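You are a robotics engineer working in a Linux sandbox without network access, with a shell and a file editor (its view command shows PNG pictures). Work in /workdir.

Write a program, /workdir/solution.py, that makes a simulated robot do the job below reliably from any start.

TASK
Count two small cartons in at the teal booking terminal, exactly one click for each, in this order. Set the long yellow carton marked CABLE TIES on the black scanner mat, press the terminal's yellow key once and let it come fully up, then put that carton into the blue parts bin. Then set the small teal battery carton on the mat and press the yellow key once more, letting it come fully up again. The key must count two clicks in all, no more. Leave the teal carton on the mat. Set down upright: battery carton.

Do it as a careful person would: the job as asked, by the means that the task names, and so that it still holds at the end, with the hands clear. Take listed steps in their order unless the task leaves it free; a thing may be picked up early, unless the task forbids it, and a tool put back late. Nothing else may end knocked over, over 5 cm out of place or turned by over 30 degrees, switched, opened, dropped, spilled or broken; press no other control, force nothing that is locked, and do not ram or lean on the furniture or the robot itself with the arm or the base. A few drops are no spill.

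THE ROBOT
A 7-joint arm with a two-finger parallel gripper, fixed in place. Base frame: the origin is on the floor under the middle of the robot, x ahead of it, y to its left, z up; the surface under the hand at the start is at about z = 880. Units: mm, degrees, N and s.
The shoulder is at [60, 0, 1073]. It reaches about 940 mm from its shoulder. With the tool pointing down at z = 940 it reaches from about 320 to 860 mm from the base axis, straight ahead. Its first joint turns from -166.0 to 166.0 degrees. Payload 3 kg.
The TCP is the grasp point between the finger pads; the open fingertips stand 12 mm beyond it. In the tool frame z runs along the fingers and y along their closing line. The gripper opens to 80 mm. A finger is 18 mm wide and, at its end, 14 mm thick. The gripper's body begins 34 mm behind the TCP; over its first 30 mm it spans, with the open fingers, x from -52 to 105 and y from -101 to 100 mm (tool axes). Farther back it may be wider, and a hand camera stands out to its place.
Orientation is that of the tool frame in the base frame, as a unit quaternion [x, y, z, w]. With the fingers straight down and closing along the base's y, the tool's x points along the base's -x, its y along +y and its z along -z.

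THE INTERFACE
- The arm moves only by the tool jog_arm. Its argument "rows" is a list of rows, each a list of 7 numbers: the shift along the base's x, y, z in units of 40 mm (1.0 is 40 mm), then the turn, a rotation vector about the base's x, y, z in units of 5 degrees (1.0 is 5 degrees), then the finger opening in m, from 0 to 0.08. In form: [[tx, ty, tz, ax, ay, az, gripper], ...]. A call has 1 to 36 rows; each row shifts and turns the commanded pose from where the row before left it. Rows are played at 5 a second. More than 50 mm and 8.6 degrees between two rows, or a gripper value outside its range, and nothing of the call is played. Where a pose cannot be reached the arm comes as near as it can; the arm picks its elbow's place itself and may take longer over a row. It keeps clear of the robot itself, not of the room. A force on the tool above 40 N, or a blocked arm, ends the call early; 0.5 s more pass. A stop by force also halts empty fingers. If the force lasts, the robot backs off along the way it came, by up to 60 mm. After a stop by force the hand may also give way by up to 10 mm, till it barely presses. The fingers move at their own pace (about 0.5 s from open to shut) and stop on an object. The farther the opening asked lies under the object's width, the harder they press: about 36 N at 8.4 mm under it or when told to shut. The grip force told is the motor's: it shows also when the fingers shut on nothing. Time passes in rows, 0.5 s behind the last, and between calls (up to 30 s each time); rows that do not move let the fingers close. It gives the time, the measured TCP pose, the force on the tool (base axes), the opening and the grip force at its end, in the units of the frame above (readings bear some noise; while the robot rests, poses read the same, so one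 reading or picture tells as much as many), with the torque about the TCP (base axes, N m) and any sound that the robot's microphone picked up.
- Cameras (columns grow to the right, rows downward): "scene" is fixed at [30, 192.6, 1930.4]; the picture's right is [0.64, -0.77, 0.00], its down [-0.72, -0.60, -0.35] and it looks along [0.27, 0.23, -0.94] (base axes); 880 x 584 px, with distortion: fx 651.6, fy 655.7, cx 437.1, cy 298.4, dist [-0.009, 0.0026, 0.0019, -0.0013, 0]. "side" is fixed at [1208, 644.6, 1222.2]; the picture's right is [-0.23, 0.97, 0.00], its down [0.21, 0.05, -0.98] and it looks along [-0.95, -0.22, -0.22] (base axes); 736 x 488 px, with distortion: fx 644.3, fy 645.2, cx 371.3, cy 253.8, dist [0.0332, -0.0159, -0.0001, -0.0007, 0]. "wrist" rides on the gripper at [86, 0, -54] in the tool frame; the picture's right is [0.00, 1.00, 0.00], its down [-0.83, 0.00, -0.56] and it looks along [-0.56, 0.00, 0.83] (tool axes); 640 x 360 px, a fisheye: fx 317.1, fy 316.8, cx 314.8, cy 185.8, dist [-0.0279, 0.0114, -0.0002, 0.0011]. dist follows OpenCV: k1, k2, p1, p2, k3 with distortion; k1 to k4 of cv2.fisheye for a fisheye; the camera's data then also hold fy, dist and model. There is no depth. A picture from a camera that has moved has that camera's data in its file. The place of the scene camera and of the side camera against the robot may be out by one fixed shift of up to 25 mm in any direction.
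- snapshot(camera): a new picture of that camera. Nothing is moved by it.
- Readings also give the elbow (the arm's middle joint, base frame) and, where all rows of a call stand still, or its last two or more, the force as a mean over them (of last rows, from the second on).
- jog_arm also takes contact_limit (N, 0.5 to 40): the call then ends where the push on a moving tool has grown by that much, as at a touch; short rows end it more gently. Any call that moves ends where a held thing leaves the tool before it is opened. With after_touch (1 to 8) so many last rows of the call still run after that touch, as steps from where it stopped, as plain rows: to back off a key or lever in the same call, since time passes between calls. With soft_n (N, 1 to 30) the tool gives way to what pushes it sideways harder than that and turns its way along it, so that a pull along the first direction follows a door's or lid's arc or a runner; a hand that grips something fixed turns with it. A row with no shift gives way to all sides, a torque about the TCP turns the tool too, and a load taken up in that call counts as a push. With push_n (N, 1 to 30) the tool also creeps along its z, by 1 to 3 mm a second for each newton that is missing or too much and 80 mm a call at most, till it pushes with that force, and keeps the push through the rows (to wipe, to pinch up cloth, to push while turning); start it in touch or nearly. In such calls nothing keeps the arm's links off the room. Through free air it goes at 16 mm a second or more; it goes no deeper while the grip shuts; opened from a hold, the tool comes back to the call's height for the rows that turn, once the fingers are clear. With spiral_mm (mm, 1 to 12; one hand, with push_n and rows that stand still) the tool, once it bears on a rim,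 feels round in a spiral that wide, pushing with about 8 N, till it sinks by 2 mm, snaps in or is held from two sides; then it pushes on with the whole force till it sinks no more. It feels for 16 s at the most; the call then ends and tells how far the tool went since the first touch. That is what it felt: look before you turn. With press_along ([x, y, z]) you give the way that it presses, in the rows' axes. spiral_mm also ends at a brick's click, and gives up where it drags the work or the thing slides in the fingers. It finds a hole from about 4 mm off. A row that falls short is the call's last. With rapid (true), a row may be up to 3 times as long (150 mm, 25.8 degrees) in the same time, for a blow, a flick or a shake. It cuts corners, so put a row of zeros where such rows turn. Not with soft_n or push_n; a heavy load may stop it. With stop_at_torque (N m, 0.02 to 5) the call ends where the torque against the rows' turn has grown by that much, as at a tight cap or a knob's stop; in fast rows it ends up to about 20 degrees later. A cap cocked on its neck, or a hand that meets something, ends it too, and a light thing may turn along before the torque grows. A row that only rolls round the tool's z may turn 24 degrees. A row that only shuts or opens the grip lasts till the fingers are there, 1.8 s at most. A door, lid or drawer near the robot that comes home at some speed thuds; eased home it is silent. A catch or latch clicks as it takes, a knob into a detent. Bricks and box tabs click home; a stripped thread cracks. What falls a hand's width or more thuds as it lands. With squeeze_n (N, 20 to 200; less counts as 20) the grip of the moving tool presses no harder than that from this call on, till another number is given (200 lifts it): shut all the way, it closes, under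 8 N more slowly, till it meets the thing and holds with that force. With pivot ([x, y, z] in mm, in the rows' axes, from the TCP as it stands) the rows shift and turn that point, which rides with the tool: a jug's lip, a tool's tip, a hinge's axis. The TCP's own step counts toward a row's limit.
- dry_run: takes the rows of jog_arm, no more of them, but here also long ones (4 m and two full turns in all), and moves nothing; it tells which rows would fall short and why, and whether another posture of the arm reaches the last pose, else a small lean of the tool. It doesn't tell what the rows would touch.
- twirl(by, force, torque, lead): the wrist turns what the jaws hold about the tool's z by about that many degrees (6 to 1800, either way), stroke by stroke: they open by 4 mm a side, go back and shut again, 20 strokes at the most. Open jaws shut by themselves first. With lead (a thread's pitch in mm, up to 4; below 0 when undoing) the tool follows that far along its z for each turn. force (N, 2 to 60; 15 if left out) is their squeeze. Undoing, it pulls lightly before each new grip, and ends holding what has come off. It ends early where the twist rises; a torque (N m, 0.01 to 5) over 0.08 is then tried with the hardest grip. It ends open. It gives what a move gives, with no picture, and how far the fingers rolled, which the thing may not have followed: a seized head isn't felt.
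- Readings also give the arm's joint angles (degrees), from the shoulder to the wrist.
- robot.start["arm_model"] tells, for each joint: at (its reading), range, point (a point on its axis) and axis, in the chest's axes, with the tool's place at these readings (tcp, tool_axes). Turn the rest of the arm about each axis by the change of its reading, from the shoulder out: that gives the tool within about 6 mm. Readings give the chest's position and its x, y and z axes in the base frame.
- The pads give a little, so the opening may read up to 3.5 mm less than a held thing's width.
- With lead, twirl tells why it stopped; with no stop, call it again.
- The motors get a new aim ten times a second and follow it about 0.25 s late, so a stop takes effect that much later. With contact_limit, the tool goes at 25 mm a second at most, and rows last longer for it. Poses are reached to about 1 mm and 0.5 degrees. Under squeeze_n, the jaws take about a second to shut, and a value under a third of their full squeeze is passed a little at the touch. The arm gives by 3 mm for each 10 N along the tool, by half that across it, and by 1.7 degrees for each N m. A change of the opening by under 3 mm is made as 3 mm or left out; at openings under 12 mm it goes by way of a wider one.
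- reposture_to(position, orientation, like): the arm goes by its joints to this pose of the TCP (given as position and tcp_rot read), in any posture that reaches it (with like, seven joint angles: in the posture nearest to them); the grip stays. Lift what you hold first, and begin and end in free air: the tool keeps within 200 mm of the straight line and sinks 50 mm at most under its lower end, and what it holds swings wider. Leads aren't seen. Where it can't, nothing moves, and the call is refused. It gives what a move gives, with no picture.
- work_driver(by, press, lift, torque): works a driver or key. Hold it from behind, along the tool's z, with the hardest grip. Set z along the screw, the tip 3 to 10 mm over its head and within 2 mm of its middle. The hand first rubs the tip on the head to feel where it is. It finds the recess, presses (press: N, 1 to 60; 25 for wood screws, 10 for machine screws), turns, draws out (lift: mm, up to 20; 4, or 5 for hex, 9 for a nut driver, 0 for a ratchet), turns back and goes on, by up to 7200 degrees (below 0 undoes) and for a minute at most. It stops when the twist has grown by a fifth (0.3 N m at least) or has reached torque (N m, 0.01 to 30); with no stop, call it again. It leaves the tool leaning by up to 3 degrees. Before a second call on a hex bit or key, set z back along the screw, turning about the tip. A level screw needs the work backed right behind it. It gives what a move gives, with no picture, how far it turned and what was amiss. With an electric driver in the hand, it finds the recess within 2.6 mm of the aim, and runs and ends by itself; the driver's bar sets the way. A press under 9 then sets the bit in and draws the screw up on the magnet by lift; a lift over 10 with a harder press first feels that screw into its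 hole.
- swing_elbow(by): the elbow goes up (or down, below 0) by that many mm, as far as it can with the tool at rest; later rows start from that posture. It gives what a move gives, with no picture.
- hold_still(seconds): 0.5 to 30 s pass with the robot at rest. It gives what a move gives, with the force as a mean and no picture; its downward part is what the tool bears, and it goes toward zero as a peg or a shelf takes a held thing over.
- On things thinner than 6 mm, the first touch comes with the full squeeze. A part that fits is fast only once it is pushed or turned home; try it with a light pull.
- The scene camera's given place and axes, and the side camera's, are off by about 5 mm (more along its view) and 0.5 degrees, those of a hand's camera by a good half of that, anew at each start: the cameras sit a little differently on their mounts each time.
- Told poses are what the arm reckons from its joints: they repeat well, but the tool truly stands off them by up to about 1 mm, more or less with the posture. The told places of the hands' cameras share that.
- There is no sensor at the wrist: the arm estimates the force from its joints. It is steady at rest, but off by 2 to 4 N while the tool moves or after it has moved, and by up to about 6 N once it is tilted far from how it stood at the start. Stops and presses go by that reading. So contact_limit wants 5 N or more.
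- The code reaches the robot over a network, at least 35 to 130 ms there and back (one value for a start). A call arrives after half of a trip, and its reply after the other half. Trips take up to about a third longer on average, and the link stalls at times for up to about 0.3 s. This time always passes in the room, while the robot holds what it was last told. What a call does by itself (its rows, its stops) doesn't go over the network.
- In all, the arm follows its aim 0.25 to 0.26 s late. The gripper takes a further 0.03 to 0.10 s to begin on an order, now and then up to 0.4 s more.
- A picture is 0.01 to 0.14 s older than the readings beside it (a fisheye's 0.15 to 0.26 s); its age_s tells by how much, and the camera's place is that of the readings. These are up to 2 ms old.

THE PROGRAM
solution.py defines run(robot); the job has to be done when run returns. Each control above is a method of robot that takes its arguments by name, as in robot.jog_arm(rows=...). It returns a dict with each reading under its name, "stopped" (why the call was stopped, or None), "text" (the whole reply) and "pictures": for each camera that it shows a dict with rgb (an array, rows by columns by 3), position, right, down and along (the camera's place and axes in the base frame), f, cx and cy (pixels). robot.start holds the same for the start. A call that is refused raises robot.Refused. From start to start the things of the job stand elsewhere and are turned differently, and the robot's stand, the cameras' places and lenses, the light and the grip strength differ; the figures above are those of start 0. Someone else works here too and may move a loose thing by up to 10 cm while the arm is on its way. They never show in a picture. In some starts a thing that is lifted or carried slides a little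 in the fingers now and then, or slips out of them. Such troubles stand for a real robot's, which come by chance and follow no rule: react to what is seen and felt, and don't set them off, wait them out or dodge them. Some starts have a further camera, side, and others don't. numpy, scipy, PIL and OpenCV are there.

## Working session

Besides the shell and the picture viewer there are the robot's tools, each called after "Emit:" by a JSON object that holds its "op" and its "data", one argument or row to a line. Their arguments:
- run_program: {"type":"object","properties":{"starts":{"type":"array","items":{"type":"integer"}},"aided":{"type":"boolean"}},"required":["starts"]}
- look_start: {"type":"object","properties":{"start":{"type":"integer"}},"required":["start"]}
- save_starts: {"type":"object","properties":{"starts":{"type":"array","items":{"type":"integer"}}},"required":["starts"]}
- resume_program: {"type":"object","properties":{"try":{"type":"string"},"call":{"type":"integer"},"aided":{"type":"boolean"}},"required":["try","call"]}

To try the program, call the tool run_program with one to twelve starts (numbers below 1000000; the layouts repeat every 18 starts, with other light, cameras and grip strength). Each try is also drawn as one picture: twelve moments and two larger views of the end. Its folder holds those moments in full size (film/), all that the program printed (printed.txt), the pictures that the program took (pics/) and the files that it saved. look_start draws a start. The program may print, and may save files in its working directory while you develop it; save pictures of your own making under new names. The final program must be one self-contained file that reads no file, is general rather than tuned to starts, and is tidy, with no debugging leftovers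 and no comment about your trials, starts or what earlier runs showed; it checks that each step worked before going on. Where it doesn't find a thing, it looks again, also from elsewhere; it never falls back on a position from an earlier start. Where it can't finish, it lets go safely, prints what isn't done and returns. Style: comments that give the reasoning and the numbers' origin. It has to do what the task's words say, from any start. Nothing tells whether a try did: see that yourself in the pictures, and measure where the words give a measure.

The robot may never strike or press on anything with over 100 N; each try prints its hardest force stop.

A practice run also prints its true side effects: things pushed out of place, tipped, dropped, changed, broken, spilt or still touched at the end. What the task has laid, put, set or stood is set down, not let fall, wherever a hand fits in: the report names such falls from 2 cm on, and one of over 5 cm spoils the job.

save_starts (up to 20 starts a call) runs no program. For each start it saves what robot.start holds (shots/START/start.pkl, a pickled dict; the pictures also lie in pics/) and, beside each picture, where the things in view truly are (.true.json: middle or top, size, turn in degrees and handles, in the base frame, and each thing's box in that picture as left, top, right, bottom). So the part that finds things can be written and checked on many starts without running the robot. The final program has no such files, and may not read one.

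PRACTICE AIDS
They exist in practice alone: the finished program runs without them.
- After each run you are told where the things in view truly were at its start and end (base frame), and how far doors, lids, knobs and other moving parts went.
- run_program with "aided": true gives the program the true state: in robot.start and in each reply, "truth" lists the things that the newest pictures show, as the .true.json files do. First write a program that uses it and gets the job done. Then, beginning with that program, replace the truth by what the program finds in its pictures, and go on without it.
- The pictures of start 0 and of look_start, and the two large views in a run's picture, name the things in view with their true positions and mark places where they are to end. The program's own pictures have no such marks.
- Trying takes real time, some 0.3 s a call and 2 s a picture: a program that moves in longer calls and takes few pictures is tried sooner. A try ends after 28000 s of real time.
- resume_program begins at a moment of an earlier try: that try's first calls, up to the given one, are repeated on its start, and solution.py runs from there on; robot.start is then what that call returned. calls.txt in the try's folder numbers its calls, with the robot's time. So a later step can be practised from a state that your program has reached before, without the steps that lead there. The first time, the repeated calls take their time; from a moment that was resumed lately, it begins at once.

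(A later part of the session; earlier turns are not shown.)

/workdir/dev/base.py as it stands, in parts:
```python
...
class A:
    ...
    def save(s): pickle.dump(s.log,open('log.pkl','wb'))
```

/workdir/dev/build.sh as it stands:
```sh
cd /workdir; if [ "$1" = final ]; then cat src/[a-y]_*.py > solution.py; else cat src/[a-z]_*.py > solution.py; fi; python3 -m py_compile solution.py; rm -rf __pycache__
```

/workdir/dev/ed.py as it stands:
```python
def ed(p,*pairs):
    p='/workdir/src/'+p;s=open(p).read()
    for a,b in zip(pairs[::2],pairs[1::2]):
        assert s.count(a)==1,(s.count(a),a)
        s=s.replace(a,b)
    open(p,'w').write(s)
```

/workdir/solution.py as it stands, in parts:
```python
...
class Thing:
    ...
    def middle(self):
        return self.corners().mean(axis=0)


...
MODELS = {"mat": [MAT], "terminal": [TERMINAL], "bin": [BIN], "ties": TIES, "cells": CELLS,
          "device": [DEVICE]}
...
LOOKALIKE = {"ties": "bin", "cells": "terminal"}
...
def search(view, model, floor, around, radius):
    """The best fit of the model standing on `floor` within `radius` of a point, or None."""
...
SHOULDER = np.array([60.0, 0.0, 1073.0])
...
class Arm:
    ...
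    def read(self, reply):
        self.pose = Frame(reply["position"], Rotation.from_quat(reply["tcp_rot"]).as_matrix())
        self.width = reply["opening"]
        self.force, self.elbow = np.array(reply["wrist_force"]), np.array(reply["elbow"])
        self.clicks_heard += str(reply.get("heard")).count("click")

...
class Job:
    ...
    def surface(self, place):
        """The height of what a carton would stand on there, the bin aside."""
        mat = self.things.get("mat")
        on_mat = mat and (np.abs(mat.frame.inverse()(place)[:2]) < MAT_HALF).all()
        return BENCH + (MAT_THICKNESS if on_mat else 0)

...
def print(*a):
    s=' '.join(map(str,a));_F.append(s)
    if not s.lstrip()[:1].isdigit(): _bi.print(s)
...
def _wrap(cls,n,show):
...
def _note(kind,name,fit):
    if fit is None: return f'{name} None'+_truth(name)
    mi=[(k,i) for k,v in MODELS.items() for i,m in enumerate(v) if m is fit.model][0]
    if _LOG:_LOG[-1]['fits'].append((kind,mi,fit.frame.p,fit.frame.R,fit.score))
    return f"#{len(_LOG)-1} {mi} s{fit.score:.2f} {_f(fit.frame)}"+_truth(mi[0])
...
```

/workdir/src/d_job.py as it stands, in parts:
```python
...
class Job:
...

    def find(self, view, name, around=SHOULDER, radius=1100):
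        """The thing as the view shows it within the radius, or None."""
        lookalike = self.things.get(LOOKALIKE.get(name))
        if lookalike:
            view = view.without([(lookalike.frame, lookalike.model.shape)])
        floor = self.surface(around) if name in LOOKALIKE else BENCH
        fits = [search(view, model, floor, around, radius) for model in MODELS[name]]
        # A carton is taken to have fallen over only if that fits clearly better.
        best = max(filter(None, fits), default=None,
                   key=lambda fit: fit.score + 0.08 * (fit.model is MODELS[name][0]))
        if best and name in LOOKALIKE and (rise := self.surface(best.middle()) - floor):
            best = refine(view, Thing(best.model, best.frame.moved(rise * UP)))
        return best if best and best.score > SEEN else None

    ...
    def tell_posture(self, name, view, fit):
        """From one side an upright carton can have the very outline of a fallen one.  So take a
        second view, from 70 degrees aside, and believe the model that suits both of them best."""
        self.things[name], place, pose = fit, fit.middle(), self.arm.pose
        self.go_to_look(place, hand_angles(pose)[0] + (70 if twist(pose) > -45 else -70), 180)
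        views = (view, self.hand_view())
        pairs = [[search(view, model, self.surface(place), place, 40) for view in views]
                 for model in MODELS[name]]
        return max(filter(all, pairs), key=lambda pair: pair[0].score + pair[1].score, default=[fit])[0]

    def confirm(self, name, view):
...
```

```bash
cd /workdir; ls runs | tail -3; grep -v " jog " runs/039_start1001/dev.txt | cut -c1-170 | tail -60; git status 2>/dev/null | head -3; grep -n "tell_posture" src/*.py
```

```text
038_start1010
038_start1011
039_start1001
  12.3 find fish device None
  12.3 survey mount [1.2, -1.7, 0.3] [0.3, 0.1, -0.0] mat [423.5, 606.8, 884.0] [-44.9, 0.0, 0.0] term [315.4, 826.9, 942.0] [-45.1, 0.0, 0.0] scene [ 8.7 -2.4  0. ]
  12.3 choose to look from: [225.0, 767.0, 1015.0] [333.0, 0.0, 0.0] tw-75 sp713
  19.9 elbow -13->-13 tcp moved 0.1
  19.9 find fish #4 ('ties', 0) s0.96 [216.4, 772.7, 920.0] [177.9, 0.0, 0.0]
  19.9 choose to grip the CABLE TIES carton: [186.0, 774.0, 904.0] [358.0, 0.0, 0.0] tw-97 sp697
  22.2   confirm #5 ('ties', 0) s0.21 [209.5, 794.2, 920.0] [179.8, 0.0, 0.0] gap 22.6
  22.2 find fish #5 ('ties', 0) s0.82 [119.1, 795.9, 920.0] [-2.0, 0.0, 0.0]
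Hindered: the CABLE TIES carton is not where it was.
  22.2 choose to look from: [150.0, 780.0, 1010.0] [333.0, 12.0, 0.0] tw-70 sp697
  25.2 elbow -14->-14 tcp moved 0.2
  25.2 find fish #6 ('ties', 0) s0.87 [119.7, 796.6, 920.0] [-1.3, 0.0, 0.0]
  25.2 choose to grip the CABLE TIES carton: [120.0, 797.0, 912.0] [359.0, 0.0, 10.0] tw-93 sp677
  27.8   confirm #7 ('ties', 0) s0.98 [119.1, 795.3, 920.0] [-2.2, 0.0, 0.0] gap 1.5
  32.7 take_over load [-0.4, -0.0, -7.8] [0.0, -0.0, 169.9]
  33.9 find radi #9 ('cells', 0) s0.98 [165.2, 491.0, 934.0] [137.9, 0.0, 0.0]
  33.9 find radi #9 ('bin', 0) s0.98 [597.8, 379.8, 960.0] [-45.1, 0.0, 0.0]
  33.9 choose onto the mat: [389.0, 570.0, 916.0] [240.0, -0.0, 10.0] tw-0 sp574
  39.4   print s0.97 moved [-1.0, -0.0, -0.0] [0.0, 0.0, 0.0]
  39.4 check_load False #10 ('ties', 0) s1.00 [388.9, 571.8, 956.4] [-119.7, -0.1, -0.1]
  46.2 choose to look from: [372.0, 542.0, 1014.0] [240.0, 12.0, 0.0] tw0 sp512
  47.6 find fish #11 ('ties', 0) s0.96 [390.8, 570.6, 924.0] [59.8, 0.0, 0.0]
  52.2 choose to the key: [306.0, 834.0, 963.0] [225.0, 32.0, -12.0] tw29 sp680
  55.7 find radi #12 ('ties', 0) s0.98 [388.8, 569.4, 924.0] [59.8, 0.0, 0.0]
  55.7   measure_key #13 ('terminal', 0) s0.87 [317.1, 823.1, 942.0] [-44.8, 0.0, 0.0] gap 4.1
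  55.7 choose to the key: [308.0, 831.0, 963.0] [225.0, 32.0, -12.0] tw28 sp678
  61.3 choose to look from: [558.0, 352.0, 1105.0] [215.0, 0.0, 0.0] tw0 sp574
  66.9 find fish #14 ('bin', 0) s0.93 [594.8, 380.8, 960.0] [-45.1, 0.0, 0.0]
  68.4 choose to look from: [374.0, 541.0, 1014.0] [240.0, 12.0, 0.0] tw0 sp512
  71.6 find fish #15 ('ties', 0) s0.95 [391.1, 571.2, 924.0] [-120.1, 0.0, 0.0]
  71.6 choose to grip the CABLE TIES carton: [391.0, 571.0, 919.0] [240.0, 0.0, 0.0] tw-0 sp575
  74.3   confirm #16 ('ties', 0) s0.87 [392.0, 572.5, 924.0] [-120.4, 0.0, 0.0] gap 1.6
  78.8 take_over load [0.1, 0.0, -5.2] [0.0, 0.1, 179.9]
  80.0 find radi #18 ('cells', 2) s0.76 [179.3, 481.6, 955.0] [147.5, 0.0, 0.0]
  80.0 find radi #18 ('bin', 0) s0.98 [597.7, 379.8, 960.0] [-45.0, 0.0, 0.0]
  80.0 choose into the bin: [595.0, 381.0, 948.0] [225.0, 0.0, 0.0] tw-9 sp574
  84.4   print s0.98 moved [0.0, 0.0, -0.0] [0.0, 0.0, 0.0]
  84.4 check_load False #19 ('ties', 0) s1.00 [595.3, 381.4, 1010.3] [-134.8, 0.1, -0.1]
  84.4   check_bin #19 ('bin', 0) s0.67 [594.0, 376.5, 960.0] [-49.0, 0.0, 0.0] gap 4.4
  91.8 choose to look from: [560.0, 347.0, 1105.0] [225.0, 0.0, 0.0] tw-10 sp573
  93.6 in_bin True
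  95.2 choose to look from: [176.0, 481.0, 1029.0] [318.0, 0.0, 0.0] tw-61 sp438
  99.4 find fish #21 ('cells', 0) s0.97 [169.3, 493.2, 934.0] [137.9, 0.0, 0.0]
  99.4 choose to grip the battery carton: [169.0, 493.0, 918.0] [318.0, 0.0, 0.0] tw-60 sp420
 101.4   confirm #22 ('cells', 0) s0.98 [168.3, 494.0, 934.0] [138.0, 0.0, 0.0] gap 1.4
 106.2 take_over load [-0.9, -0.0, -15.8] [180.0, -0.3, -180.0]
 107.5 find radi ties None
 107.5 find radi #24 ('bin', 0) s0.98 [597.9, 380.1, 960.0] [-45.0, 0.0, 0.0]
 107.5 choose onto the mat: [379.0, 562.0, 922.0] [240.0, 0.0, 0.0] tw0 sp560
 111.0   print s0.97 moved [-0.0, 0.0, 0.0] [0.0, 0.0, 0.0]
 111.0 check_load False #25 ('cells', 0) s1.00 [380.2, 562.7, 969.2] [60.4, 0.2, 0.1]
 117.5 choose to look from: [363.0, 534.0, 1028.0] [240.0, 12.0, 0.0] tw0 sp504
 120.0 find fish #26 ('cells', 0) s0.94 [379.7, 562.3, 938.0] [60.0, 0.0, 0.0]
 123.6 choose to the key: [308.0, 831.0, 963.0] [225.0, 32.0, -12.0] tw28 sp678
 127.1 find radi #27 ('cells', 0) s0.96 [378.1, 561.4, 938.0] [59.4, 0.0, 0.0]
 127.1   measure_key #28 ('terminal', 0) s0.86 [316.8, 823.1, 942.4] [-44.8, 0.0, 0.0] gap 1.3
 127.1 choose to the key: [308.0, 831.0, 964.0] [225.0, 32.0, -12.0] tw28 sp678
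 137.6 find fish #29 ('cells', 0) s0.98 [380.0, 562.0, 938.0] [61.4, 0.0, 0.0]
Counted in with one click: the CABLE TIES carton.
Counted in with one click: the battery carton.
src/d_job.py:304:                    fit = self.tell_posture(name, view, fit)
src/d_job.py:313:    def tell_posture(self, name, view, fit):
```

```bash
cd /workdir; sh dev/build.sh; cat >> solution.py <<'E'
_wrap(Job,'tell_posture',lambda s,r,n,v,f:_note('posture',n,r))
import sys as _sys
_find=Job.find;_N=[0]
def _wrong(self,view,name,*a,**k):
    r=_find(self,view,name,*a,**k)
    if r and name in LOOKALIKE and _sys._getframe(1).f_code.co_name=='inspect':
        _N[0]+=1
        w=search(view,MODELS[name][1+_N[0]%2],self.surface(r.middle()),r.middle(),40)
        print(f"{_T['t']:6.1f} INJECT",_note('inject',name,w))
        return w or r
    return r
Job.find=_wrong
E
python3 -m py_compile solution.py; rm -rf __pycache__
```

```text
(no output)
```

Emit:
{"op": "run_program", "data": {
  "starts": [1001,245]
}}

```text
start 1001: the program ran to its end; ended at 159 s after 122 calls; force stops 0; side effects: none; picture: runs/040_start1001/film.png
truly, at the start (base frame, mm): cable tie box middle [216.0, 772.0, 900.0], turned -2.0 degrees; scanner mat top [423.0, 607.0, 884.0], turned -45.0 degrees; booking terminal scan key middle [318.0, 827.0, 938.0], slid to -0.0 (shut 0.0, open 3.0); parts bin middle [594.0, 382.0, 920.0], turned 135.0 degrees; battery box middle [169.0, 493.0, 907.0], turned -42.0 degrees; marker pen middle [402.0, 289.0, 889.0], turned 25.0 degrees; box of fuses middle [573.0, 361.0, 898.0], turned 130.0 degrees; job card middle [578.0, 225.0, 880.0], turned -45.0 degrees; box of fuses middle [615.0, 403.0, 898.0], turned 128.0 degrees; rubber stamp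 middle [741.0, 458.0, 919.0], turned -45.0 degrees
truly, at the end (base frame, mm): cable tie box middle [593.0, 381.0, 933.0], turned 45.0 degrees; scanner mat top [423.0, 607.0, 884.0], turned -45.0 degrees; booking terminal scan key middle [318.0, 827.0, 938.0], slid to -0.0 (shut 0.0, open 3.0); parts bin middle [594.0, 382.0, 920.0], turned 135.0 degrees; battery box middle [387.0, 571.0, 911.0], turned -120.0 degrees; marker pen middle [402.0, 289.0, 889.0], turned 25.0 degrees
truly, parts that move: booking terminal scan key slides from 0 (shut) to 3 (open) mm: -0 at the start, -0 to 3 on the way, -0 at the end; booking terminal mode dial turns from 0 (shut) to 100 (open) degrees: 0 at the start, 0 to 0 on the way, 0 at the end; booking terminal power switch turns from 0 (shut) to 50 (open) degrees: 50 at the start, 50 to 50 on the way, 50 at the end
Hindered: the battery carton is not where it was.
Counted in with one click: the CABLE TIES carton.
Counted in with one click: the battery carton.

start 245: the program ran to its end; ended at 176 s after 134 calls; force stops 0; side effects: none; picture: runs/040_start245/film.png
truly, at the start (base frame, mm): cable tie box middle [216.0, 772.0, 900.0], turned -2.0 degrees; scanner mat top [423.0, 607.0, 884.0], turned -45.0 degrees; booking terminal scan key middle [318.0, 827.0, 938.0], slid to -0.0 (shut 0.0, open 3.0); parts bin middle [594.0, 382.0, 920.0], turned 135.0 degrees; battery box middle [169.0, 493.0, 907.0], turned -42.0 degrees
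truly, at the end (base frame, mm): cable tie box middle [595.0, 380.0, 933.0], turned 45.0 degrees; scanner mat top [423.0, 607.0, 884.0], turned -45.0 degrees; booking terminal scan key middle [318.0, 827.0, 938.0], slid to -0.0 (shut 0.0, open 3.0); parts bin middle [594.0, 382.0, 920.0], turned 135.0 degrees; battery box middle [387.0, 571.0, 911.0], turned -119.0 degrees; marker pen middle [402.0, 288.0, 889.0], turned 25.0 degrees
truly, parts that move: booking terminal scan key slides from 0 (shut) to 3 (open) mm: -0 at the start, -0 to 3 on the way, -0 at the end; booking terminal mode dial turns from 0 (shut) to 100 (open) degrees: 0 at the start, 0 to 0 on the way, 0 at the end; booking terminal power switch turns from 0 (shut) to 50 (open) degrees: 50 at the start, 50 to 50 on the way, 50 at the end
Hindered: the CABLE TIES carton is not where it was.
Hindered: the CABLE TIES carton is not where it was.
Counted in with one click: the CABLE TIES carton.
Counted in with one click: the battery carton.
```

```bash
cd /workdir; for r in runs/040_*; do echo $r; grep -E "INJECT|tell_posture|Hindered|confirm" $r/dev.txt | cut -c1-150; done
```

```text
runs/040_start1001
  19.9 INJECT #4 ('ties', 2) s0.39 [253.0, 760.3, 990.0] [-1.8, 0.0, 0.0]
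  23.3 tell_posture #5 ('ties', 0) s0.96 [216.6, 772.5, 920.0] [178.1, 0.0, 0.0]
  27.5   confirm #6 ('ties', 0) s0.92 [221.1, 772.1, 920.0] [177.9, 0.0, 0.0] gap 4.5
  45.9 INJECT #10 ('ties', 1) s0.53 [383.1, 555.0, 934.0] [60.9, 0.0, 0.0]
  48.8 tell_posture #11 ('ties', 0) s0.97 [387.2, 569.4, 924.0] [-119.1, 0.0, 0.0]
  73.6 INJECT ties None
  76.3   confirm #16 ('ties', 0) s0.94 [387.3, 569.7, 924.0] [61.2, 0.0, 0.0] gap 0.5
 101.4 INJECT #21 ('cells', 1) s0.51 [160.1, 513.2, 912.0] [-42.2, 0.0, 0.0]
 104.7 tell_posture #22 ('cells', 0) s0.97 [169.3, 492.9, 934.0] [138.1, 0.0, 0.0]
 108.4   confirm #23 ('cells', 0) s0.10 [171.4, 495.4, 934.0] [126.4, 0.0, 0.0] gap 11.7
Hindered: the battery carton is not where it was.
 111.4 INJECT #24 ('cells', 2) s0.79 [122.8, 556.5, 955.0] [133.7, 0.0, 0.0]
 114.7 tell_posture #25 ('cells', 0) s0.97 [115.1, 561.8, 934.0] [136.5, 0.0, 0.0]
 118.4   confirm #26 ('cells', 0) s0.98 [114.1, 562.7, 934.0] [136.4, 0.0, 0.0] gap 1.4
 136.9 INJECT #30 ('cells', 1) s0.51 [409.6, 593.4, 916.0] [60.3, 0.0, 0.0]
 139.7 tell_posture #31 ('cells', 0) s1.00 [387.9, 570.9, 938.0] [60.8, 0.0, 0.0]
runs/040_start245
  20.3 INJECT #4 ('ties', 2) s0.35 [273.4, 736.6, 990.0] [178.7, 0.0, 0.0]
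  24.8 tell_posture #5 ('ties', 1) s0.59 [233.7, 772.6, 930.0] [-1.7, 0.0, 0.0]
  29.1   confirm #6 ('ties', 1) s0.34 [217.7, 772.1, 930.0] [-1.9, 0.0, 0.0] gap 16.0
Hindered: the CABLE TIES carton is not where it was.
  35.9 INJECT #7 ('ties', 1) s0.62 [225.6, 774.0, 930.0] [-1.9, 0.0, 0.0]
  40.2 tell_posture #8 ('ties', 0) s0.96 [215.5, 773.9, 920.0] [-1.9, 0.0, 0.0]
  44.6   confirm #9 ('ties', 0) s0.97 [219.4, 771.0, 920.0] [-1.6, 0.0, 0.0] gap 4.8
  62.2 INJECT ties None
  84.8 INJECT #17 ('ties', 1) s0.54 [379.5, 560.6, 934.0] [-118.3, 0.0, 0.0]
  88.5 tell_posture #18 ('ties', 1) s0.54 [379.5, 560.6, 934.0] [-118.3, 0.0, 0.0]
  92.2   confirm #19 ('ties', 1) s0.00 [379.5, 560.6, 934.0] [-118.3, 0.0, 0.0] gap 0.0
Hindered: the CABLE TIES carton is not where it was.
 101.0 INJECT ties None
 103.6   confirm #22 ('ties', 0) s0.97 [449.8, 513.2, 924.0] [62.2, 0.0, 0.0] gap 0.4
 128.1 INJECT #27 ('cells', 1) s0.51 [160.5, 515.0, 912.0] [138.4, 0.0, 0.0]
 131.4 tell_posture #28 ('cells', 0) s0.97 [169.4, 494.5, 934.0] [138.4, 0.0, 0.0]
 135.2   confirm #29 ('cells', 0) s0.98 [169.1, 495.0, 934.0] [138.3, 0.0, 0.0] gap 0.6
 152.6 INJECT #33 ('cells', 2) s0.68 [382.8, 556.2, 959.0] [59.7, 0.0, 0.0]
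 156.1 tell_posture #34 ('cells', 0) s1.00 [389.4, 572.3, 938.0] [61.4, 0.0, 0.0]
```

```bash
cd /workdir/dev; python3 - <<'E'
from ed import ed
ed('d_job.py','''    def find(self, view, name, around=SHOULDER, radius=1100):
        """The thing as the view shows it within the radius, or None."""
''','''    def find(self, view, name, around=SHOULDER, radius=1100, models=None):
        """The thing as the view shows it within the radius, in any of its postures or in one of
        the given ones, or None."""
''','''for model in MODELS[name]]
        # A carton is taken''','''for model in models or MODELS[name]]
        # A carton is taken''','''        pairs = [[search(view, model, self.surface(place), place, 40) for view in views]
                 for model in MODELS[name]]
        return max(filter(all, pairs), key=lambda pair: pair[0].score + pair[1].score, default=[fit])[0]
''','''        pairs = [[self.find(view, name, place, 80, [model]) for view in views] for model in MODELS[name]]
        return max(filter(all, pairs), key=lambda pair: pair[0].score + pair[1].score, default=[None])[0]
''','''        second view, from 70 degrees aside, and believe the model that suits both of them best."""
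''','''        second view, from 70 degrees aside, and give the fit that suits both of them best, if any."""
''')
E
cd ..; sed -n 296,325p src/d_job.py; sh dev/build.sh; cat >> solution.py <<'E'
_wrap(Job,'tell_posture',lambda s,r,n,v,f:_note('posture',n,r))
import sys as _sys
_find=Job.find;_N=[0]
def _wrong(self,view,name,*a,**k):
    r=_find(self,view,name,*a,**k)
    if r and name in LOOKALIKE and _sys._getframe(1).f_code.co_name=='inspect':
        _N[0]+=1
        w=search(view,MODELS[name][1+_N[0]%2],self.surface(r.middle()),r.middle(),40)
        print(f"{_T['t']:6.1f} INJECT",_note('inject',name,w))
        return w or r
    return r
Job.find=_wrong
E
python3 -m py_compile solution.py; rm -rf __pycache__
```

```text
    def inspect(self, name, heading=None, distance=180):
        """Measure a thing from close by.  From 180 a whole carton fills a third of the picture."""
        for _ in range(4):
            target, fit = self.things[name].frame.p, None
            with contextlib.suppress(Hindered):  # a place that is out of all reach was a false sight
                self.go_to_look(target, inward(target) if heading is None else heading, distance)
                view = self.hand_view()
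                fit = self.find(view, name, target, 130)
                if fit and fit.model is not MODELS[name][0]:
                    fit = self.tell_posture(name, view, fit)
            if not fit:
                self.look_around(name)
                continue
            self.things[name] = fit
            if length(fit.frame.p - target) < 35:  # else it was seen askance or in part
                return
        raise Hindered(f"{LABELS[name]} cannot be made out")

    def tell_posture(self, name, view, fit):
        """From one side an upright carton can have the very outline of a fallen one.  So take a
        second view, from 70 degrees aside, and give the fit that suits both of them best, if any."""
        self.things[name], place, pose = fit, fit.middle(), self.arm.pose
        self.go_to_look(place, hand_angles(pose)[0] + (70 if twist(pose) > -45 else -70), 180)
        views = (view, self.hand_view())
        pairs = [[self.find(view, name, place, 80, [model]) for view in views] for model in MODELS[name]]
        return max(filter(all, pairs), key=lambda pair: pair[0].score + pair[1].score, default=[None])[0]

    def confirm(self, name, view):
        """Check that a thing still stands where it was measured, and give its place.  A leaning
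        hand sees it end on, and may misjudge it by 6; so only a very clear fit corrects that."""
```

Emit:
{"op": "run_program", "data": {
  "starts": [245]
}}

```text
start 245: the program ran to its end; ended at 153 s after 113 calls; force stops 0; side effects: none; picture: runs/041_start245/film.png
truly, at the start (base frame, mm): cable tie box middle [216.0, 772.0, 900.0], turned -2.0 degrees; scanner mat top [423.0, 607.0, 884.0], turned -45.0 degrees; booking terminal scan key middle [318.0, 827.0, 938.0], slid to -0.0 (shut 0.0, open 3.0); parts bin middle [594.0, 382.0, 920.0], turned 135.0 degrees; battery box middle [169.0, 493.0, 907.0], turned -42.0 degrees
truly, at the end (base frame, mm): cable tie box middle [594.0, 380.0, 933.0], turned 45.0 degrees; scanner mat top [423.0, 607.0, 884.0], turned -45.0 degrees; booking terminal scan key middle [318.0, 827.0, 938.0], slid to -0.0 (shut 0.0, open 3.0); parts bin middle [594.0, 382.0, 920.0], turned 135.0 degrees; battery box middle [388.0, 571.0, 911.0], turned -120.0 degrees; marker pen middle [402.0, 288.0, 889.0], turned 25.0 degrees
truly, parts that move: booking terminal scan key slides from 0 (shut) to 3 (open) mm: -0 at the start, -0 to 3 on the way, -0 at the end; booking terminal mode dial turns from 0 (shut) to 100 (open) degrees: 0 at the start, 0 to 0 on the way, 0 at the end; booking terminal power switch turns from 0 (shut) to 50 (open) degrees: 50 at the start, 50 to 50 on the way, 50 at the end
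Counted in with one click: the CABLE TIES carton.
Counted in with one click: the battery carton.
```

```bash
cd /workdir; grep -E "INJECT|tell_posture|Hindered" runs/041_start245/dev.txt | cut -c1-150; sh dev/build.sh final; md5sum solution.py; wc -l solution.py; python3 -m pyflakes solution.py 2>&1 | head; grep -nE "pickle|open\(|INJECT|truth|_wrap|\"none\"" solution.py; awk 'length>110' solution.py | head
```

```text
  20.1 INJECT #4 ('ties', 2) s0.21 [265.5, 734.1, 990.0] [178.5, 0.0, 0.0]
  24.5 tell_posture #5 ('ties', 0) s0.93 [218.2, 774.2, 920.0] [-0.2, 0.0, 0.0]
  46.3 INJECT #10 ('ties', 1) s0.54 [378.4, 559.5, 934.0] [61.5, 0.0, 0.0]
  49.9 tell_posture #11 ('ties', 0) s0.98 [388.4, 570.7, 924.0] [61.2, 0.0, 0.0]
  76.2 INJECT ties None
 104.5 INJECT #21 ('cells', 1) s0.52 [161.8, 513.8, 912.0] [138.0, 0.0, 0.0]
 107.7 tell_posture #22 ('cells', 0) s0.97 [170.5, 492.8, 934.0] [138.2, 0.0, 0.0]
 129.5 INJECT #27 ('cells', 2) s0.67 [381.3, 554.4, 959.0] [-120.6, 0.0, 0.0]
 133.0 tell_posture #28 ('cells', 0) s1.00 [388.4, 571.3, 938.0] [60.9, 0.0, 0.0]
0ee3da370f5a818b770b622654af3b51  solution.py
1526 solution.py
python3.13: No module named pyflakes
```

Emit:
{"op": "run_program", "data": {
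  "starts": [1012,1013,1014,1015,1016,1017,1018,1019,1020,1021,1022,1023]
}}

```text
start 1012: the program ran to its end; ended at 128 s after 103 calls; force stops 0; side effects: none; picture: runs/042_start1012/film.png
truly, at the start (base frame, mm): cable tie box middle [130.0, 409.0, 900.0], turned 114.0 degrees; scanner mat top [320.0, 628.0, 884.0], turned 0.0 degrees; booking terminal scan key middle [90.0, 710.0, 938.0], slid to -0.0 (shut 0.0, open 3.0); parts bin middle [600.0, 590.0, 920.0], turned 180.0 degrees; battery box middle [359.0, 348.0, 907.0], turned 88.0 degrees; marker pen middle [530.0, 388.0, 889.0], turned 70.0 degrees
truly, at the end (base frame, mm): cable tie box middle [601.0, 589.0, 933.0], turned 90.0 degrees; scanner mat top [320.0, 628.0, 884.0], turned 0.0 degrees; booking terminal scan key middle [90.0, 710.0, 938.0], slid to -0.0 (shut 0.0, open 3.0); parts bin middle [600.0, 590.0, 920.0], turned 180.0 degrees; battery box middle [320.0, 578.0, 911.0], turned 60.0 degrees; tagged direct box middle [-100.0, 428.0, 905.0], turned 0.0 degrees; booking terminal mode dial middle [-10.0, 712.0, 947.0], turned to 0.0 degrees (shut 0.0, open 100.0)
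truly, parts that move: booking terminal scan key slides from 0 (shut) to 3 (open) mm: -0 at the start, -0 to 3 on the way, -0 at the end; booking terminal mode dial turns from 0 (shut) to 100 (open) degrees: 0 at the start, 0 to 0 on the way, 0 at the end; booking terminal power switch turns from 0 (shut) to 50 (open) degrees: 50 at the start, 50 to 50 on the way, 50 at the end
Counted in with one click: the CABLE TIES carton.
Counted in with one click: the battery carton.

start 1013: the program ran to its end; ended at 210 s after 153 calls; force stops 0; side effects: none; picture: runs/042_start1013/film.png
truly, at the start (base frame, mm): cable tie box middle [215.0, 438.0, 900.0], turned 26.0 degrees; scanner mat top [270.0, 678.0, 884.0], turned 0.0 degrees; booking terminal scan key middle [40.0, 760.0, 938.0], slid to -0.0 (shut 0.0, open 3.0); parts bin middle [550.0, 640.0, 920.0], turned 180.0 degrees; battery box middle [57.0, 540.0, 907.0], turned -56.0 degrees; tagged direct box middle [-150.0, 478.0, 905.0], turned 0.0 degrees; booking terminal mode dial middle [-60.0, 762.0, 947.0], turned to 0.0 degrees (shut 0.0, open 100.0); booking terminal power switch middle [-150.0, 767.0, 955.0], turned to 50.0 degrees (shut 0.0, open 50.0)
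truly, at the end (base frame, mm): cable tie box middle [551.0, 636.0, 933.0], turned 90.0 degrees; scanner mat top [270.0, 678.0, 884.0], turned 0.0 degrees; booking terminal scan key middle [40.0, 760.0, 938.0], slid to -0.0 (shut 0.0, open 3.0); parts bin middle [550.0, 640.0, 920.0], turned 180.0 degrees; battery box middle [270.0, 627.0, 911.0], turned -106.0 degrees; tagged direct box middle [-150.0, 478.0, 905.0], turned 0.0 degrees
truly, parts that move: booking terminal scan key slides from 0 (shut) to 3 (open) mm: -0 at the start, -0 to 3 on the way, -0 at the end; booking terminal mode dial turns from 0 (shut) to 100 (open) degrees: 0 at the start, 0 to 0 on the way, 0 at the end; booking terminal power switch turns from 0 (shut) to 50 (open) degrees: 50 at the start, 50 to 50 on the way, 50 at the end
Hindered: the parts bin is not where it was.
Counted in with one click: the CABLE TIES carton.
Counted in with one click: the battery carton.

start 1014: the program ran to its end; ended at 128 s after 101 calls; force stops 0; side effects: none; picture: runs/042_start1014/film.png
truly, at the start (base frame, mm): cable tie box middle [190.0, 417.0, 900.0], turned -168.0 degrees; scanner mat top [420.0, 678.0, 884.0], turned 0.0 degrees; booking terminal scan key middle [190.0, 760.0, 938.0], slid to -0.0 (shut 0.0, open 3.0); parts bin middle [700.0, 640.0, 920.0], turned 180.0 degrees; battery box middle [342.0, 486.0, 907.0], turned -111.0 degrees
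truly, at the end (base frame, mm): cable tie box middle [704.0, 628.0, 933.0], turned -96.0 degrees; scanner mat top [420.0, 678.0, 884.0], turned 0.0 degrees; booking terminal scan key middle [190.0, 760.0, 938.0], slid to -0.0 (shut 0.0, open 3.0); parts bin middle [700.0, 640.0, 920.0], turned 180.0 degrees; battery box middle [420.0, 628.0, 911.0], turned -120.0 degrees; tagged direct box middle [0.0, 478.0, 905.0], turned 0.0 degrees
truly, parts that move: booking terminal scan key slides from 0 (shut) to 3 (open) mm: -0 at the start, -0 to 3 on the way, -0 at the end; booking terminal mode dial turns from 0 (shut) to 100 (open) degrees: 0 at the start, 0 to 0 on the way, 0 at the end; booking terminal power switch turns from 0 (shut) to 50 (open) degrees: 50 at the start, 50 to 50 on the way, 50 at the end
Counted in with one click: the CABLE TIES carton.
Counted in with one click: the battery carton.

start 1015: the program ran to its end; ended at 152 s after 122 calls; force stops 0; side effects: none; picture: runs/042_start1015/film.png
truly, at the start (base frame, mm): cable tie box middle [346.0, 205.0, 900.0], turned 135.0 degrees; scanner mat top [670.0, 218.0, 884.0], turned -45.0 degrees; booking terminal scan key middle [566.0, 438.0, 938.0], slid to -0.0 (shut 0.0, open 3.0); parts bin middle [842.0, -7.0, 920.0], turned 135.0 degrees; battery box middle [467.0, 71.0, 907.0], turned 135.0 degrees; booking terminal mode dial middle [496.0, 510.0, 947.0], turned to 0.0 degrees (shut 0.0, open 100.0); tagged direct box middle [232.0, 373.0, 905.0], turned -45.0 degrees; booking terminal power switch middle [436.0, 577.0, 955.0], turned to 50.0 degrees (shut 0.0, open 50.0)
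truly, at the end (base frame, mm): cable tie box middle [842.0, -9.0, 933.0], turned 46.0 degrees; scanner mat top [670.0, 218.0, 884.0], turned -45.0 degrees; booking terminal scan key middle [566.0, 438.0, 938.0], slid to -0.0 (shut 0.0, open 3.0); parts bin middle [842.0, -7.0, 920.0], turned 135.0 degrees; battery box middle [633.0, 182.0, 911.0], turned -165.0 degrees; tagged direct box middle [232.0, 373.0, 905.0], turned -45.0 degrees; booking terminal mode dial middle [496.0, 510.0, 947.0], turned to 0.0 degrees (shut 0.0, open 100.0); booking terminal power switch middle [436.0, 577.0, 955.0], turned to 50.0 degrees (shut 0.0, open 50.0)
truly, parts that move: booking terminal scan key slides from 0 (shut) to 3 (open) mm: -0 at the start, -0 to 3 on the way, -0 at the end; booking terminal mode dial turns from 0 (shut) to 100 (open) degrees: 0 at the start, 0 to 0 on the way, 0 at the end; booking terminal power switch turns from 0 (shut) to 50 (open) degrees: 50 at the start, 50 to 50 on the way, 50 at the end
The fingers have lost the CABLE TIES carton.
Counted in with one click: the CABLE TIES carton.
Counted in with one click: the battery carton.

start 1016: the program ran to its end; ended at 137 s after 106 calls; force stops 0; side effects: none; picture: runs/042_start1016/film.png
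truly, at the start (base frame, mm): cable tie box middle [108.0, 437.0, 900.0], turned -17.0 degrees; scanner mat top [370.0, 578.0, 884.0], turned 0.0 degrees; booking terminal scan key middle [140.0, 660.0, 938.0], slid to -0.0 (shut 0.0, open 3.0); parts bin middle [650.0, 540.0, 920.0], turned 180.0 degrees; battery box middle [410.0, 309.0, 907.0], turned 70.0 degrees; tagged direct box middle [-50.0, 378.0, 905.0], turned 0.0 degrees; booking terminal mode dial middle [40.0, 662.0, 947.0], turned to 0.0 degrees (shut 0.0, open 100.0); booking terminal power switch middle [-50.0, 667.0, 955.0], turned to 50.0 degrees (shut 0.0, open 50.0)
truly, at the end (base frame, mm): cable tie box middle [651.0, 536.0, 933.0], turned -90.0 degrees; scanner mat top [370.0, 578.0, 884.0], turned 0.0 degrees; booking terminal scan key middle [140.0, 660.0, 938.0], slid to -0.0 (shut 0.0, open 3.0); parts bin middle [650.0, 540.0, 920.0], turned 180.0 degrees; battery box middle [371.0, 528.0, 911.0], turned 60.0 degrees; tagged direct box middle [-50.0, 378.0, 905.0], turned 0.0 degrees; booking terminal mode dial middle [40.0, 662.0, 947.0], turned to 0.0 degrees (shut 0.0, open 100.0); booking terminal power switch middle [-50.0, 667.0, 955.0], turned to 50.0 degrees (shut 0.0, open 50.0)
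truly, parts that move: booking terminal scan key slides from 0 (shut) to 3 (open) mm: -0 at the start, -0 to 3 on the way, -0 at the end; booking terminal mode dial turns from 0 (shut) to 100 (open) degrees: 0 at the start, 0 to 0 on the way, 0 at the end; booking terminal power switch turns from 0 (shut) to 50 (open) degrees: 50 at the start, 50 to 50 on the way, 50 at the end
Hindered: the CABLE TIES carton is not where it was.
Counted in with one click: the CABLE TIES carton.
Counted in with one click: the battery carton.

start 1017: the program ran to its end; ended at 131 s after 101 calls; force stops 0; side effects: none; picture: runs/042_start1017/film.png
truly, at the start (base frame, mm): cable tie box middle [431.0, 195.0, 900.0], turned 56.0 degrees; scanner mat top [741.0, 147.0, 884.0], turned -45.0 degrees; booking terminal scan key middle [636.0, 368.0, 938.0], slid to -0.0 (shut 0.0, open 3.0); parts bin middle [912.0, -78.0, 920.0], turned 135.0 degrees; battery box middle [655.0, -38.0, 907.0], turned -111.0 degrees
truly, at the end (base frame, mm): cable tie box middle [910.0, -82.0, 933.0], turned 45.0 degrees; scanner mat top [741.0, 147.0, 884.0], turned -45.0 degrees; booking terminal scan key middle [636.0, 368.0, 938.0], slid to -0.0 (shut 0.0, open 3.0); parts bin middle [913.0, -78.0, 920.0], turned 135.0 degrees; battery box middle [706.0, 112.0, 911.0], turned -165.0 degrees; tagged direct box middle [303.0, 303.0, 905.0], turned -45.0 degrees; booking terminal mode dial middle [567.0, 440.0, 947.0], turned to 0.0 degrees (shut 0.0, open 100.0); booking terminal power switch middle [507.0, 507.0, 955.0], turned to 50.0 degrees (shut 0.0, open 50.0)
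truly, parts that move: booking terminal scan key slides from 0 (shut) to 3 (open) mm: -0 at the start, -0 to 3 on the way, -0 at the end; booking terminal mode dial turns from 0 (shut) to 100 (open) degrees: 0 at the start, 0 to 0 on the way, 0 at the end; booking terminal power switch turns from 0 (shut) to 50 (open) degrees: 50 at the start, 50 to 50 on the way, 50 at the end
Counted in with one click: the CABLE TIES carton.
Counted in with one click: the battery carton.

start 1018: the program ran to its end; ended at 155 s after 111 calls; force stops 0; side effects: none; picture: runs/042_start1018/film.png
truly, at the start (base frame, mm): cable tie box middle [73.0, 466.0, 900.0], turned -58.0 degrees; scanner mat top [370.0, 628.0, 884.0], turned 0.0 degrees; booking terminal scan key middle [140.0, 710.0, 938.0], slid to -0.0 (shut 0.0, open 3.0); parts bin middle [650.0, 590.0, 920.0], turned 180.0 degrees; battery box middle [214.0, 329.0, 907.0], turned 19.0 degrees; booking terminal mode dial middle [40.0, 712.0, 947.0], turned to 0.0 degrees (shut 0.0, open 100.0); tagged direct box middle [-50.0, 428.0, 905.0], turned 0.0 degrees
truly, at the end (base frame, mm): cable tie box middle [652.0, 590.0, 933.0], turned -90.0 degrees; scanner mat top [370.0, 628.0, 884.0], turned 0.0 degrees; booking terminal scan key middle [140.0, 710.0, 938.0], slid to -0.0 (shut 0.0, open 3.0); parts bin middle [650.0, 590.0, 920.0], turned 180.0 degrees; battery box middle [370.0, 579.0, 911.0], turned 60.0 degrees; tagged direct box middle [-50.0, 428.0, 905.0], turned 0.0 degrees; booking terminal mode dial middle [40.0, 712.0, 947.0], turned to 0.0 degrees (shut 0.0, open 100.0)
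truly, parts that move: booking terminal scan key slides from 0 (shut) to 3 (open) mm: -0 at the start, -0 to 3 on the way, -0 at the end; booking terminal mode dial turns from 0 (shut) to 100 (open) degrees: 0 at the start, 0 to 0 on the way, 0 at the end; booking terminal power switch turns from 0 (shut) to 50 (open) degrees: 50 at the start, 50 to 50 on the way, 50 at the end
Hindered: the CABLE TIES carton is not where it was.
Counted in with one click: the CABLE TIES carton.
Counted in with one click: the battery carton.

start 1019: the program ran to its end; ended at 134 s after 100 calls; force stops 0; side effects: none; picture: runs/042_start1019/film.png
truly, at the start (base frame, mm): cable tie box middle [216.0, 772.0, 900.0], turned -2.0 degrees; scanner mat top [423.0, 607.0, 884.0], turned -45.0 degrees; booking terminal scan key middle [318.0, 827.0, 938.0], slid to -0.0 (shut 0.0, open 3.0); parts bin middle [594.0, 382.0, 920.0], turned 135.0 degrees; battery box middle [169.0, 493.0, 907.0], turned -42.0 degrees
truly, at the end (base frame, mm): cable tie box middle [593.0, 380.0, 933.0], turned -135.0 degrees; scanner mat top [423.0, 607.0, 884.0], turned -45.0 degrees; booking terminal scan key middle [318.0, 827.0, 938.0], slid to -0.0 (shut 0.0, open 3.0); parts bin middle [594.0, 382.0, 920.0], turned 135.0 degrees; battery box middle [386.0, 571.0, 911.0], turned -120.0 degrees; marker pen middle [402.0, 289.0, 889.0], turned 25.0 degrees
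truly, parts that move: booking terminal scan key slides from 0 (shut) to 3 (open) mm: -0 at the start, -0 to 3 on the way, -0 at the end; booking terminal mode dial turns from 0 (shut) to 100 (open) degrees: 0 at the start, 0 to 0 on the way, 0 at the end; booking terminal power switch turns from 0 (shut) to 50 (open) degrees: 50 at the start, 50 to 50 on the way, 50 at the end
Counted in with one click: the CABLE TIES carton.
Counted in with one click: the battery carton.

start 1020: the program ran to its end; ended at 132 s after 100 calls; force stops 0; side effects: none; picture: runs/042_start1020/film.png
truly, at the start (base frame, mm): cable tie box middle [122.0, 474.0, 900.0], turned -50.0 degrees; scanner mat top [420.0, 578.0, 884.0], turned 0.0 degrees; booking terminal scan key middle [190.0, 660.0, 938.0], slid to -0.0 (shut 0.0, open 3.0); parts bin middle [700.0, 540.0, 920.0], turned 180.0 degrees; battery box middle [269.0, 310.0, 907.0], turned -71.0 degrees
truly, at the end (base frame, mm): cable tie box middle [700.0, 535.0, 933.0], turned -90.0 degrees; scanner mat top [420.0, 578.0, 884.0], turned 0.0 degrees; booking terminal scan key middle [190.0, 660.0, 938.0], slid to -0.0 (shut 0.0, open 3.0); parts bin middle [700.0, 540.0, 920.0], turned -180.0 degrees; battery box middle [420.0, 528.0, 911.0], turned -120.0 degrees; tagged direct box middle [0.0, 378.0, 905.0], turned 0.0 degrees; booking terminal mode dial middle [90.0, 662.0, 947.0], turned to 0.0 degrees (shut 0.0, open 100.0); booking terminal power switch middle [0.0, 667.0, 955.0], turned to 50.0 degrees (shut 0.0, open 50.0)
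truly, parts that move: booking terminal scan key slides from 0 (shut) to 3 (open) mm: -0 at the start, -0 to 3 on the way, -0 at the end; booking terminal mode dial turns from 0 (shut) to 100 (open) degrees: 0 at the start, 0 to 0 on the way, 0 at the end; booking terminal power switch turns from 0 (shut) to 50 (open) degrees: 50 at the start, 50 to 50 on the way, 50 at the end
Counted in with one click: the CABLE TIES carton.
Counted in with one click: the battery carton.

start 1021: the program ran to its end; ended at 173 s after 128 calls; force stops 0; side effects: none; picture: runs/042_start1021/film.png
truly, at the start (base frame, mm): cable tie box middle [587.0, -116.0, 900.0], turned 35.0 degrees; scanner mat top [678.0, -320.0, 884.0], turned -90.0 degrees; booking terminal scan key middle [760.0, -90.0, 938.0], slid to -0.0 (shut 0.0, open 3.0); parts bin middle [640.0, -600.0, 920.0], turned 90.0 degrees; battery box middle [402.0, -300.0, 907.0], turned 129.0 degrees; marker pen middle [438.0, -530.0, 889.0], turned -20.0 degrees
truly, at the end (base frame, mm): cable tie box middle [639.0, -600.0, 933.0], turned 0.0 degrees; scanner mat top [678.0, -320.0, 884.0], turned -90.0 degrees; booking terminal scan key middle [760.0, -90.0, 938.0], slid to -0.0 (shut 0.0, open 3.0); parts bin middle [640.0, -600.0, 920.0], turned 90.0 degrees; battery box middle [629.0, -319.0, 911.0], turned 150.0 degrees; tagged direct box middle [478.0, 100.0, 905.0], turned -90.0 degrees; booking terminal mode dial middle [762.0, 10.0, 947.0], turned to 0.0 degrees (shut 0.0, open 100.0)
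truly, parts that move: booking terminal scan key slides from 0 (shut) to 3 (open) mm: -0 at the start, -0 to 3 on the way, -0 at the end; booking terminal mode dial turns from 0 (shut) to 100 (open) degrees: 0 at the start, 0 to 0 on the way, 0 at the end; booking terminal power switch turns from 0 (shut) to 50 (open) degrees: 50 at the start, 50 to 50 on the way, 50 at the end
The fingers have lost the CABLE TIES carton.
The fingers have lost the CABLE TIES carton.
Counted in with one click: the CABLE TIES carton.
Counted in with one click: the battery carton.

start 1022: the program ran to its end; ended at 150 s after 115 calls; force stops 0; side effects: none; picture: runs/042_start1022/film.png
truly, at the start (base frame, mm): cable tie box middle [119.0, 504.0, 900.0], turned -76.0 degrees; scanner mat top [320.0, 678.0, 884.0], turned 0.0 degrees; booking terminal scan key middle [90.0, 760.0, 938.0], slid to -0.0 (shut 0.0, open 3.0); parts bin middle [600.0, 640.0, 920.0], turned 180.0 degrees; battery box middle [311.0, 400.0, 907.0], turned 157.0 degrees; tagged direct box middle [-100.0, 478.0, 905.0], turned 0.0 degrees; tagged network switch middle [-330.0, 498.0, 895.0], turned 5.0 degrees; booking terminal power switch middle [-100.0, 767.0, 955.0], turned to 50.0 degrees (shut 0.0, open 50.0); booking terminal mode dial middle [-10.0, 762.0, 947.0], turned to 0.0 degrees (shut 0.0, open 100.0)
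truly, at the end (base frame, mm): cable tie box middle [600.0, 641.0, 933.0], turned -89.0 degrees; scanner mat top [320.0, 678.0, 884.0], turned 0.0 degrees; booking terminal scan key middle [90.0, 760.0, 938.0], slid to -0.0 (shut 0.0, open 3.0); parts bin middle [600.0, 640.0, 920.0], turned -180.0 degrees; battery box middle [320.0, 628.0, 911.0], turned 60.0 degrees; tagged direct box middle [-100.0, 478.0, 905.0], turned 0.0 degrees
truly, parts that move: booking terminal scan key slides from 0 (shut) to 3 (open) mm: -0 at the start, -0 to 3 on the way, -0 at the end; booking terminal power switch turns from 0 (shut) to 50 (open) degrees: 50 at the start, 50 to 50 on the way, 50 at the end; booking terminal mode dial turns from 0 (shut) to 100 (open) degrees: 0 at the start, 0 to 0 on the way, 0 at the end
The fingers have lost the CABLE TIES carton.
Counted in with one click: the CABLE TIES carton.
Counted in with one click: the battery carton.

start 1023: the program ran to its end; ended at 211 s after 174 calls; force stops 0; side effects: none; picture: runs/042_start1023/film.png
truly, at the start (base frame, mm): cable tie box middle [459.0, -88.0, 900.0], turned -138.0 degrees; scanner mat top [628.0, -320.0, 884.0], turned -90.0 degrees; booking terminal scan key middle [710.0, -90.0, 938.0], slid to -0.0 (shut 0.0, open 3.0); parts bin middle [590.0, -600.0, 920.0], turned 90.0 degrees; battery box middle [339.0, -153.0, 907.0], turned 58.0 degrees; booking terminal mode dial middle [712.0, 10.0, 947.0], turned to 0.0 degrees (shut 0.0, open 100.0); tagged direct box middle [428.0, 100.0, 905.0], turned -90.0 degrees; booking terminal power switch middle [717.0, 100.0, 955.0], turned to 50.0 degrees (shut 0.0, open 50.0)
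truly, at the end (base frame, mm): cable tie box middle [584.0, -600.0, 933.0], turned -179.0 degrees; scanner mat top [628.0, -320.0, 884.0], turned -90.0 degrees; booking terminal scan key middle [710.0, -90.0, 938.0], slid to -0.0 (shut 0.0, open 3.0); parts bin middle [590.0, -600.0, 920.0], turned 90.0 degrees; battery box middle [578.0, -319.0, 911.0], turned -30.0 degrees; tagged direct box middle [428.0, 100.0, 905.0], turned -90.0 degrees; booking terminal mode dial middle [712.0, 10.0, 947.0], turned to 0.0 degrees (shut 0.0, open 100.0); booking terminal power switch middle [717.0, 100.0, 955.0], turned to 50.0 degrees (shut 0.0, open 50.0)
truly, parts that move: booking terminal scan key slides from 0 (shut) to 3 (open) mm: -0 at the start, -0 to 3 on the way, -0 at the end; booking terminal mode dial turns from 0 (shut) to 100 (open) degrees: 0 at the start, 0 to 0 on the way, 0 at the end; booking terminal power switch turns from 0 (shut) to 50 (open) degrees: 50 at the start, 50 to 50 on the way, 50 at the end
The fingers have lost the CABLE TIES carton.
The fingers have lost the CABLE TIES carton.
The fingers have lost the CABLE TIES carton.
The fingers have lost the battery carton.
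Counted in with one click: the CABLE TIES carton.
Counted in with one click: the battery carton.
```

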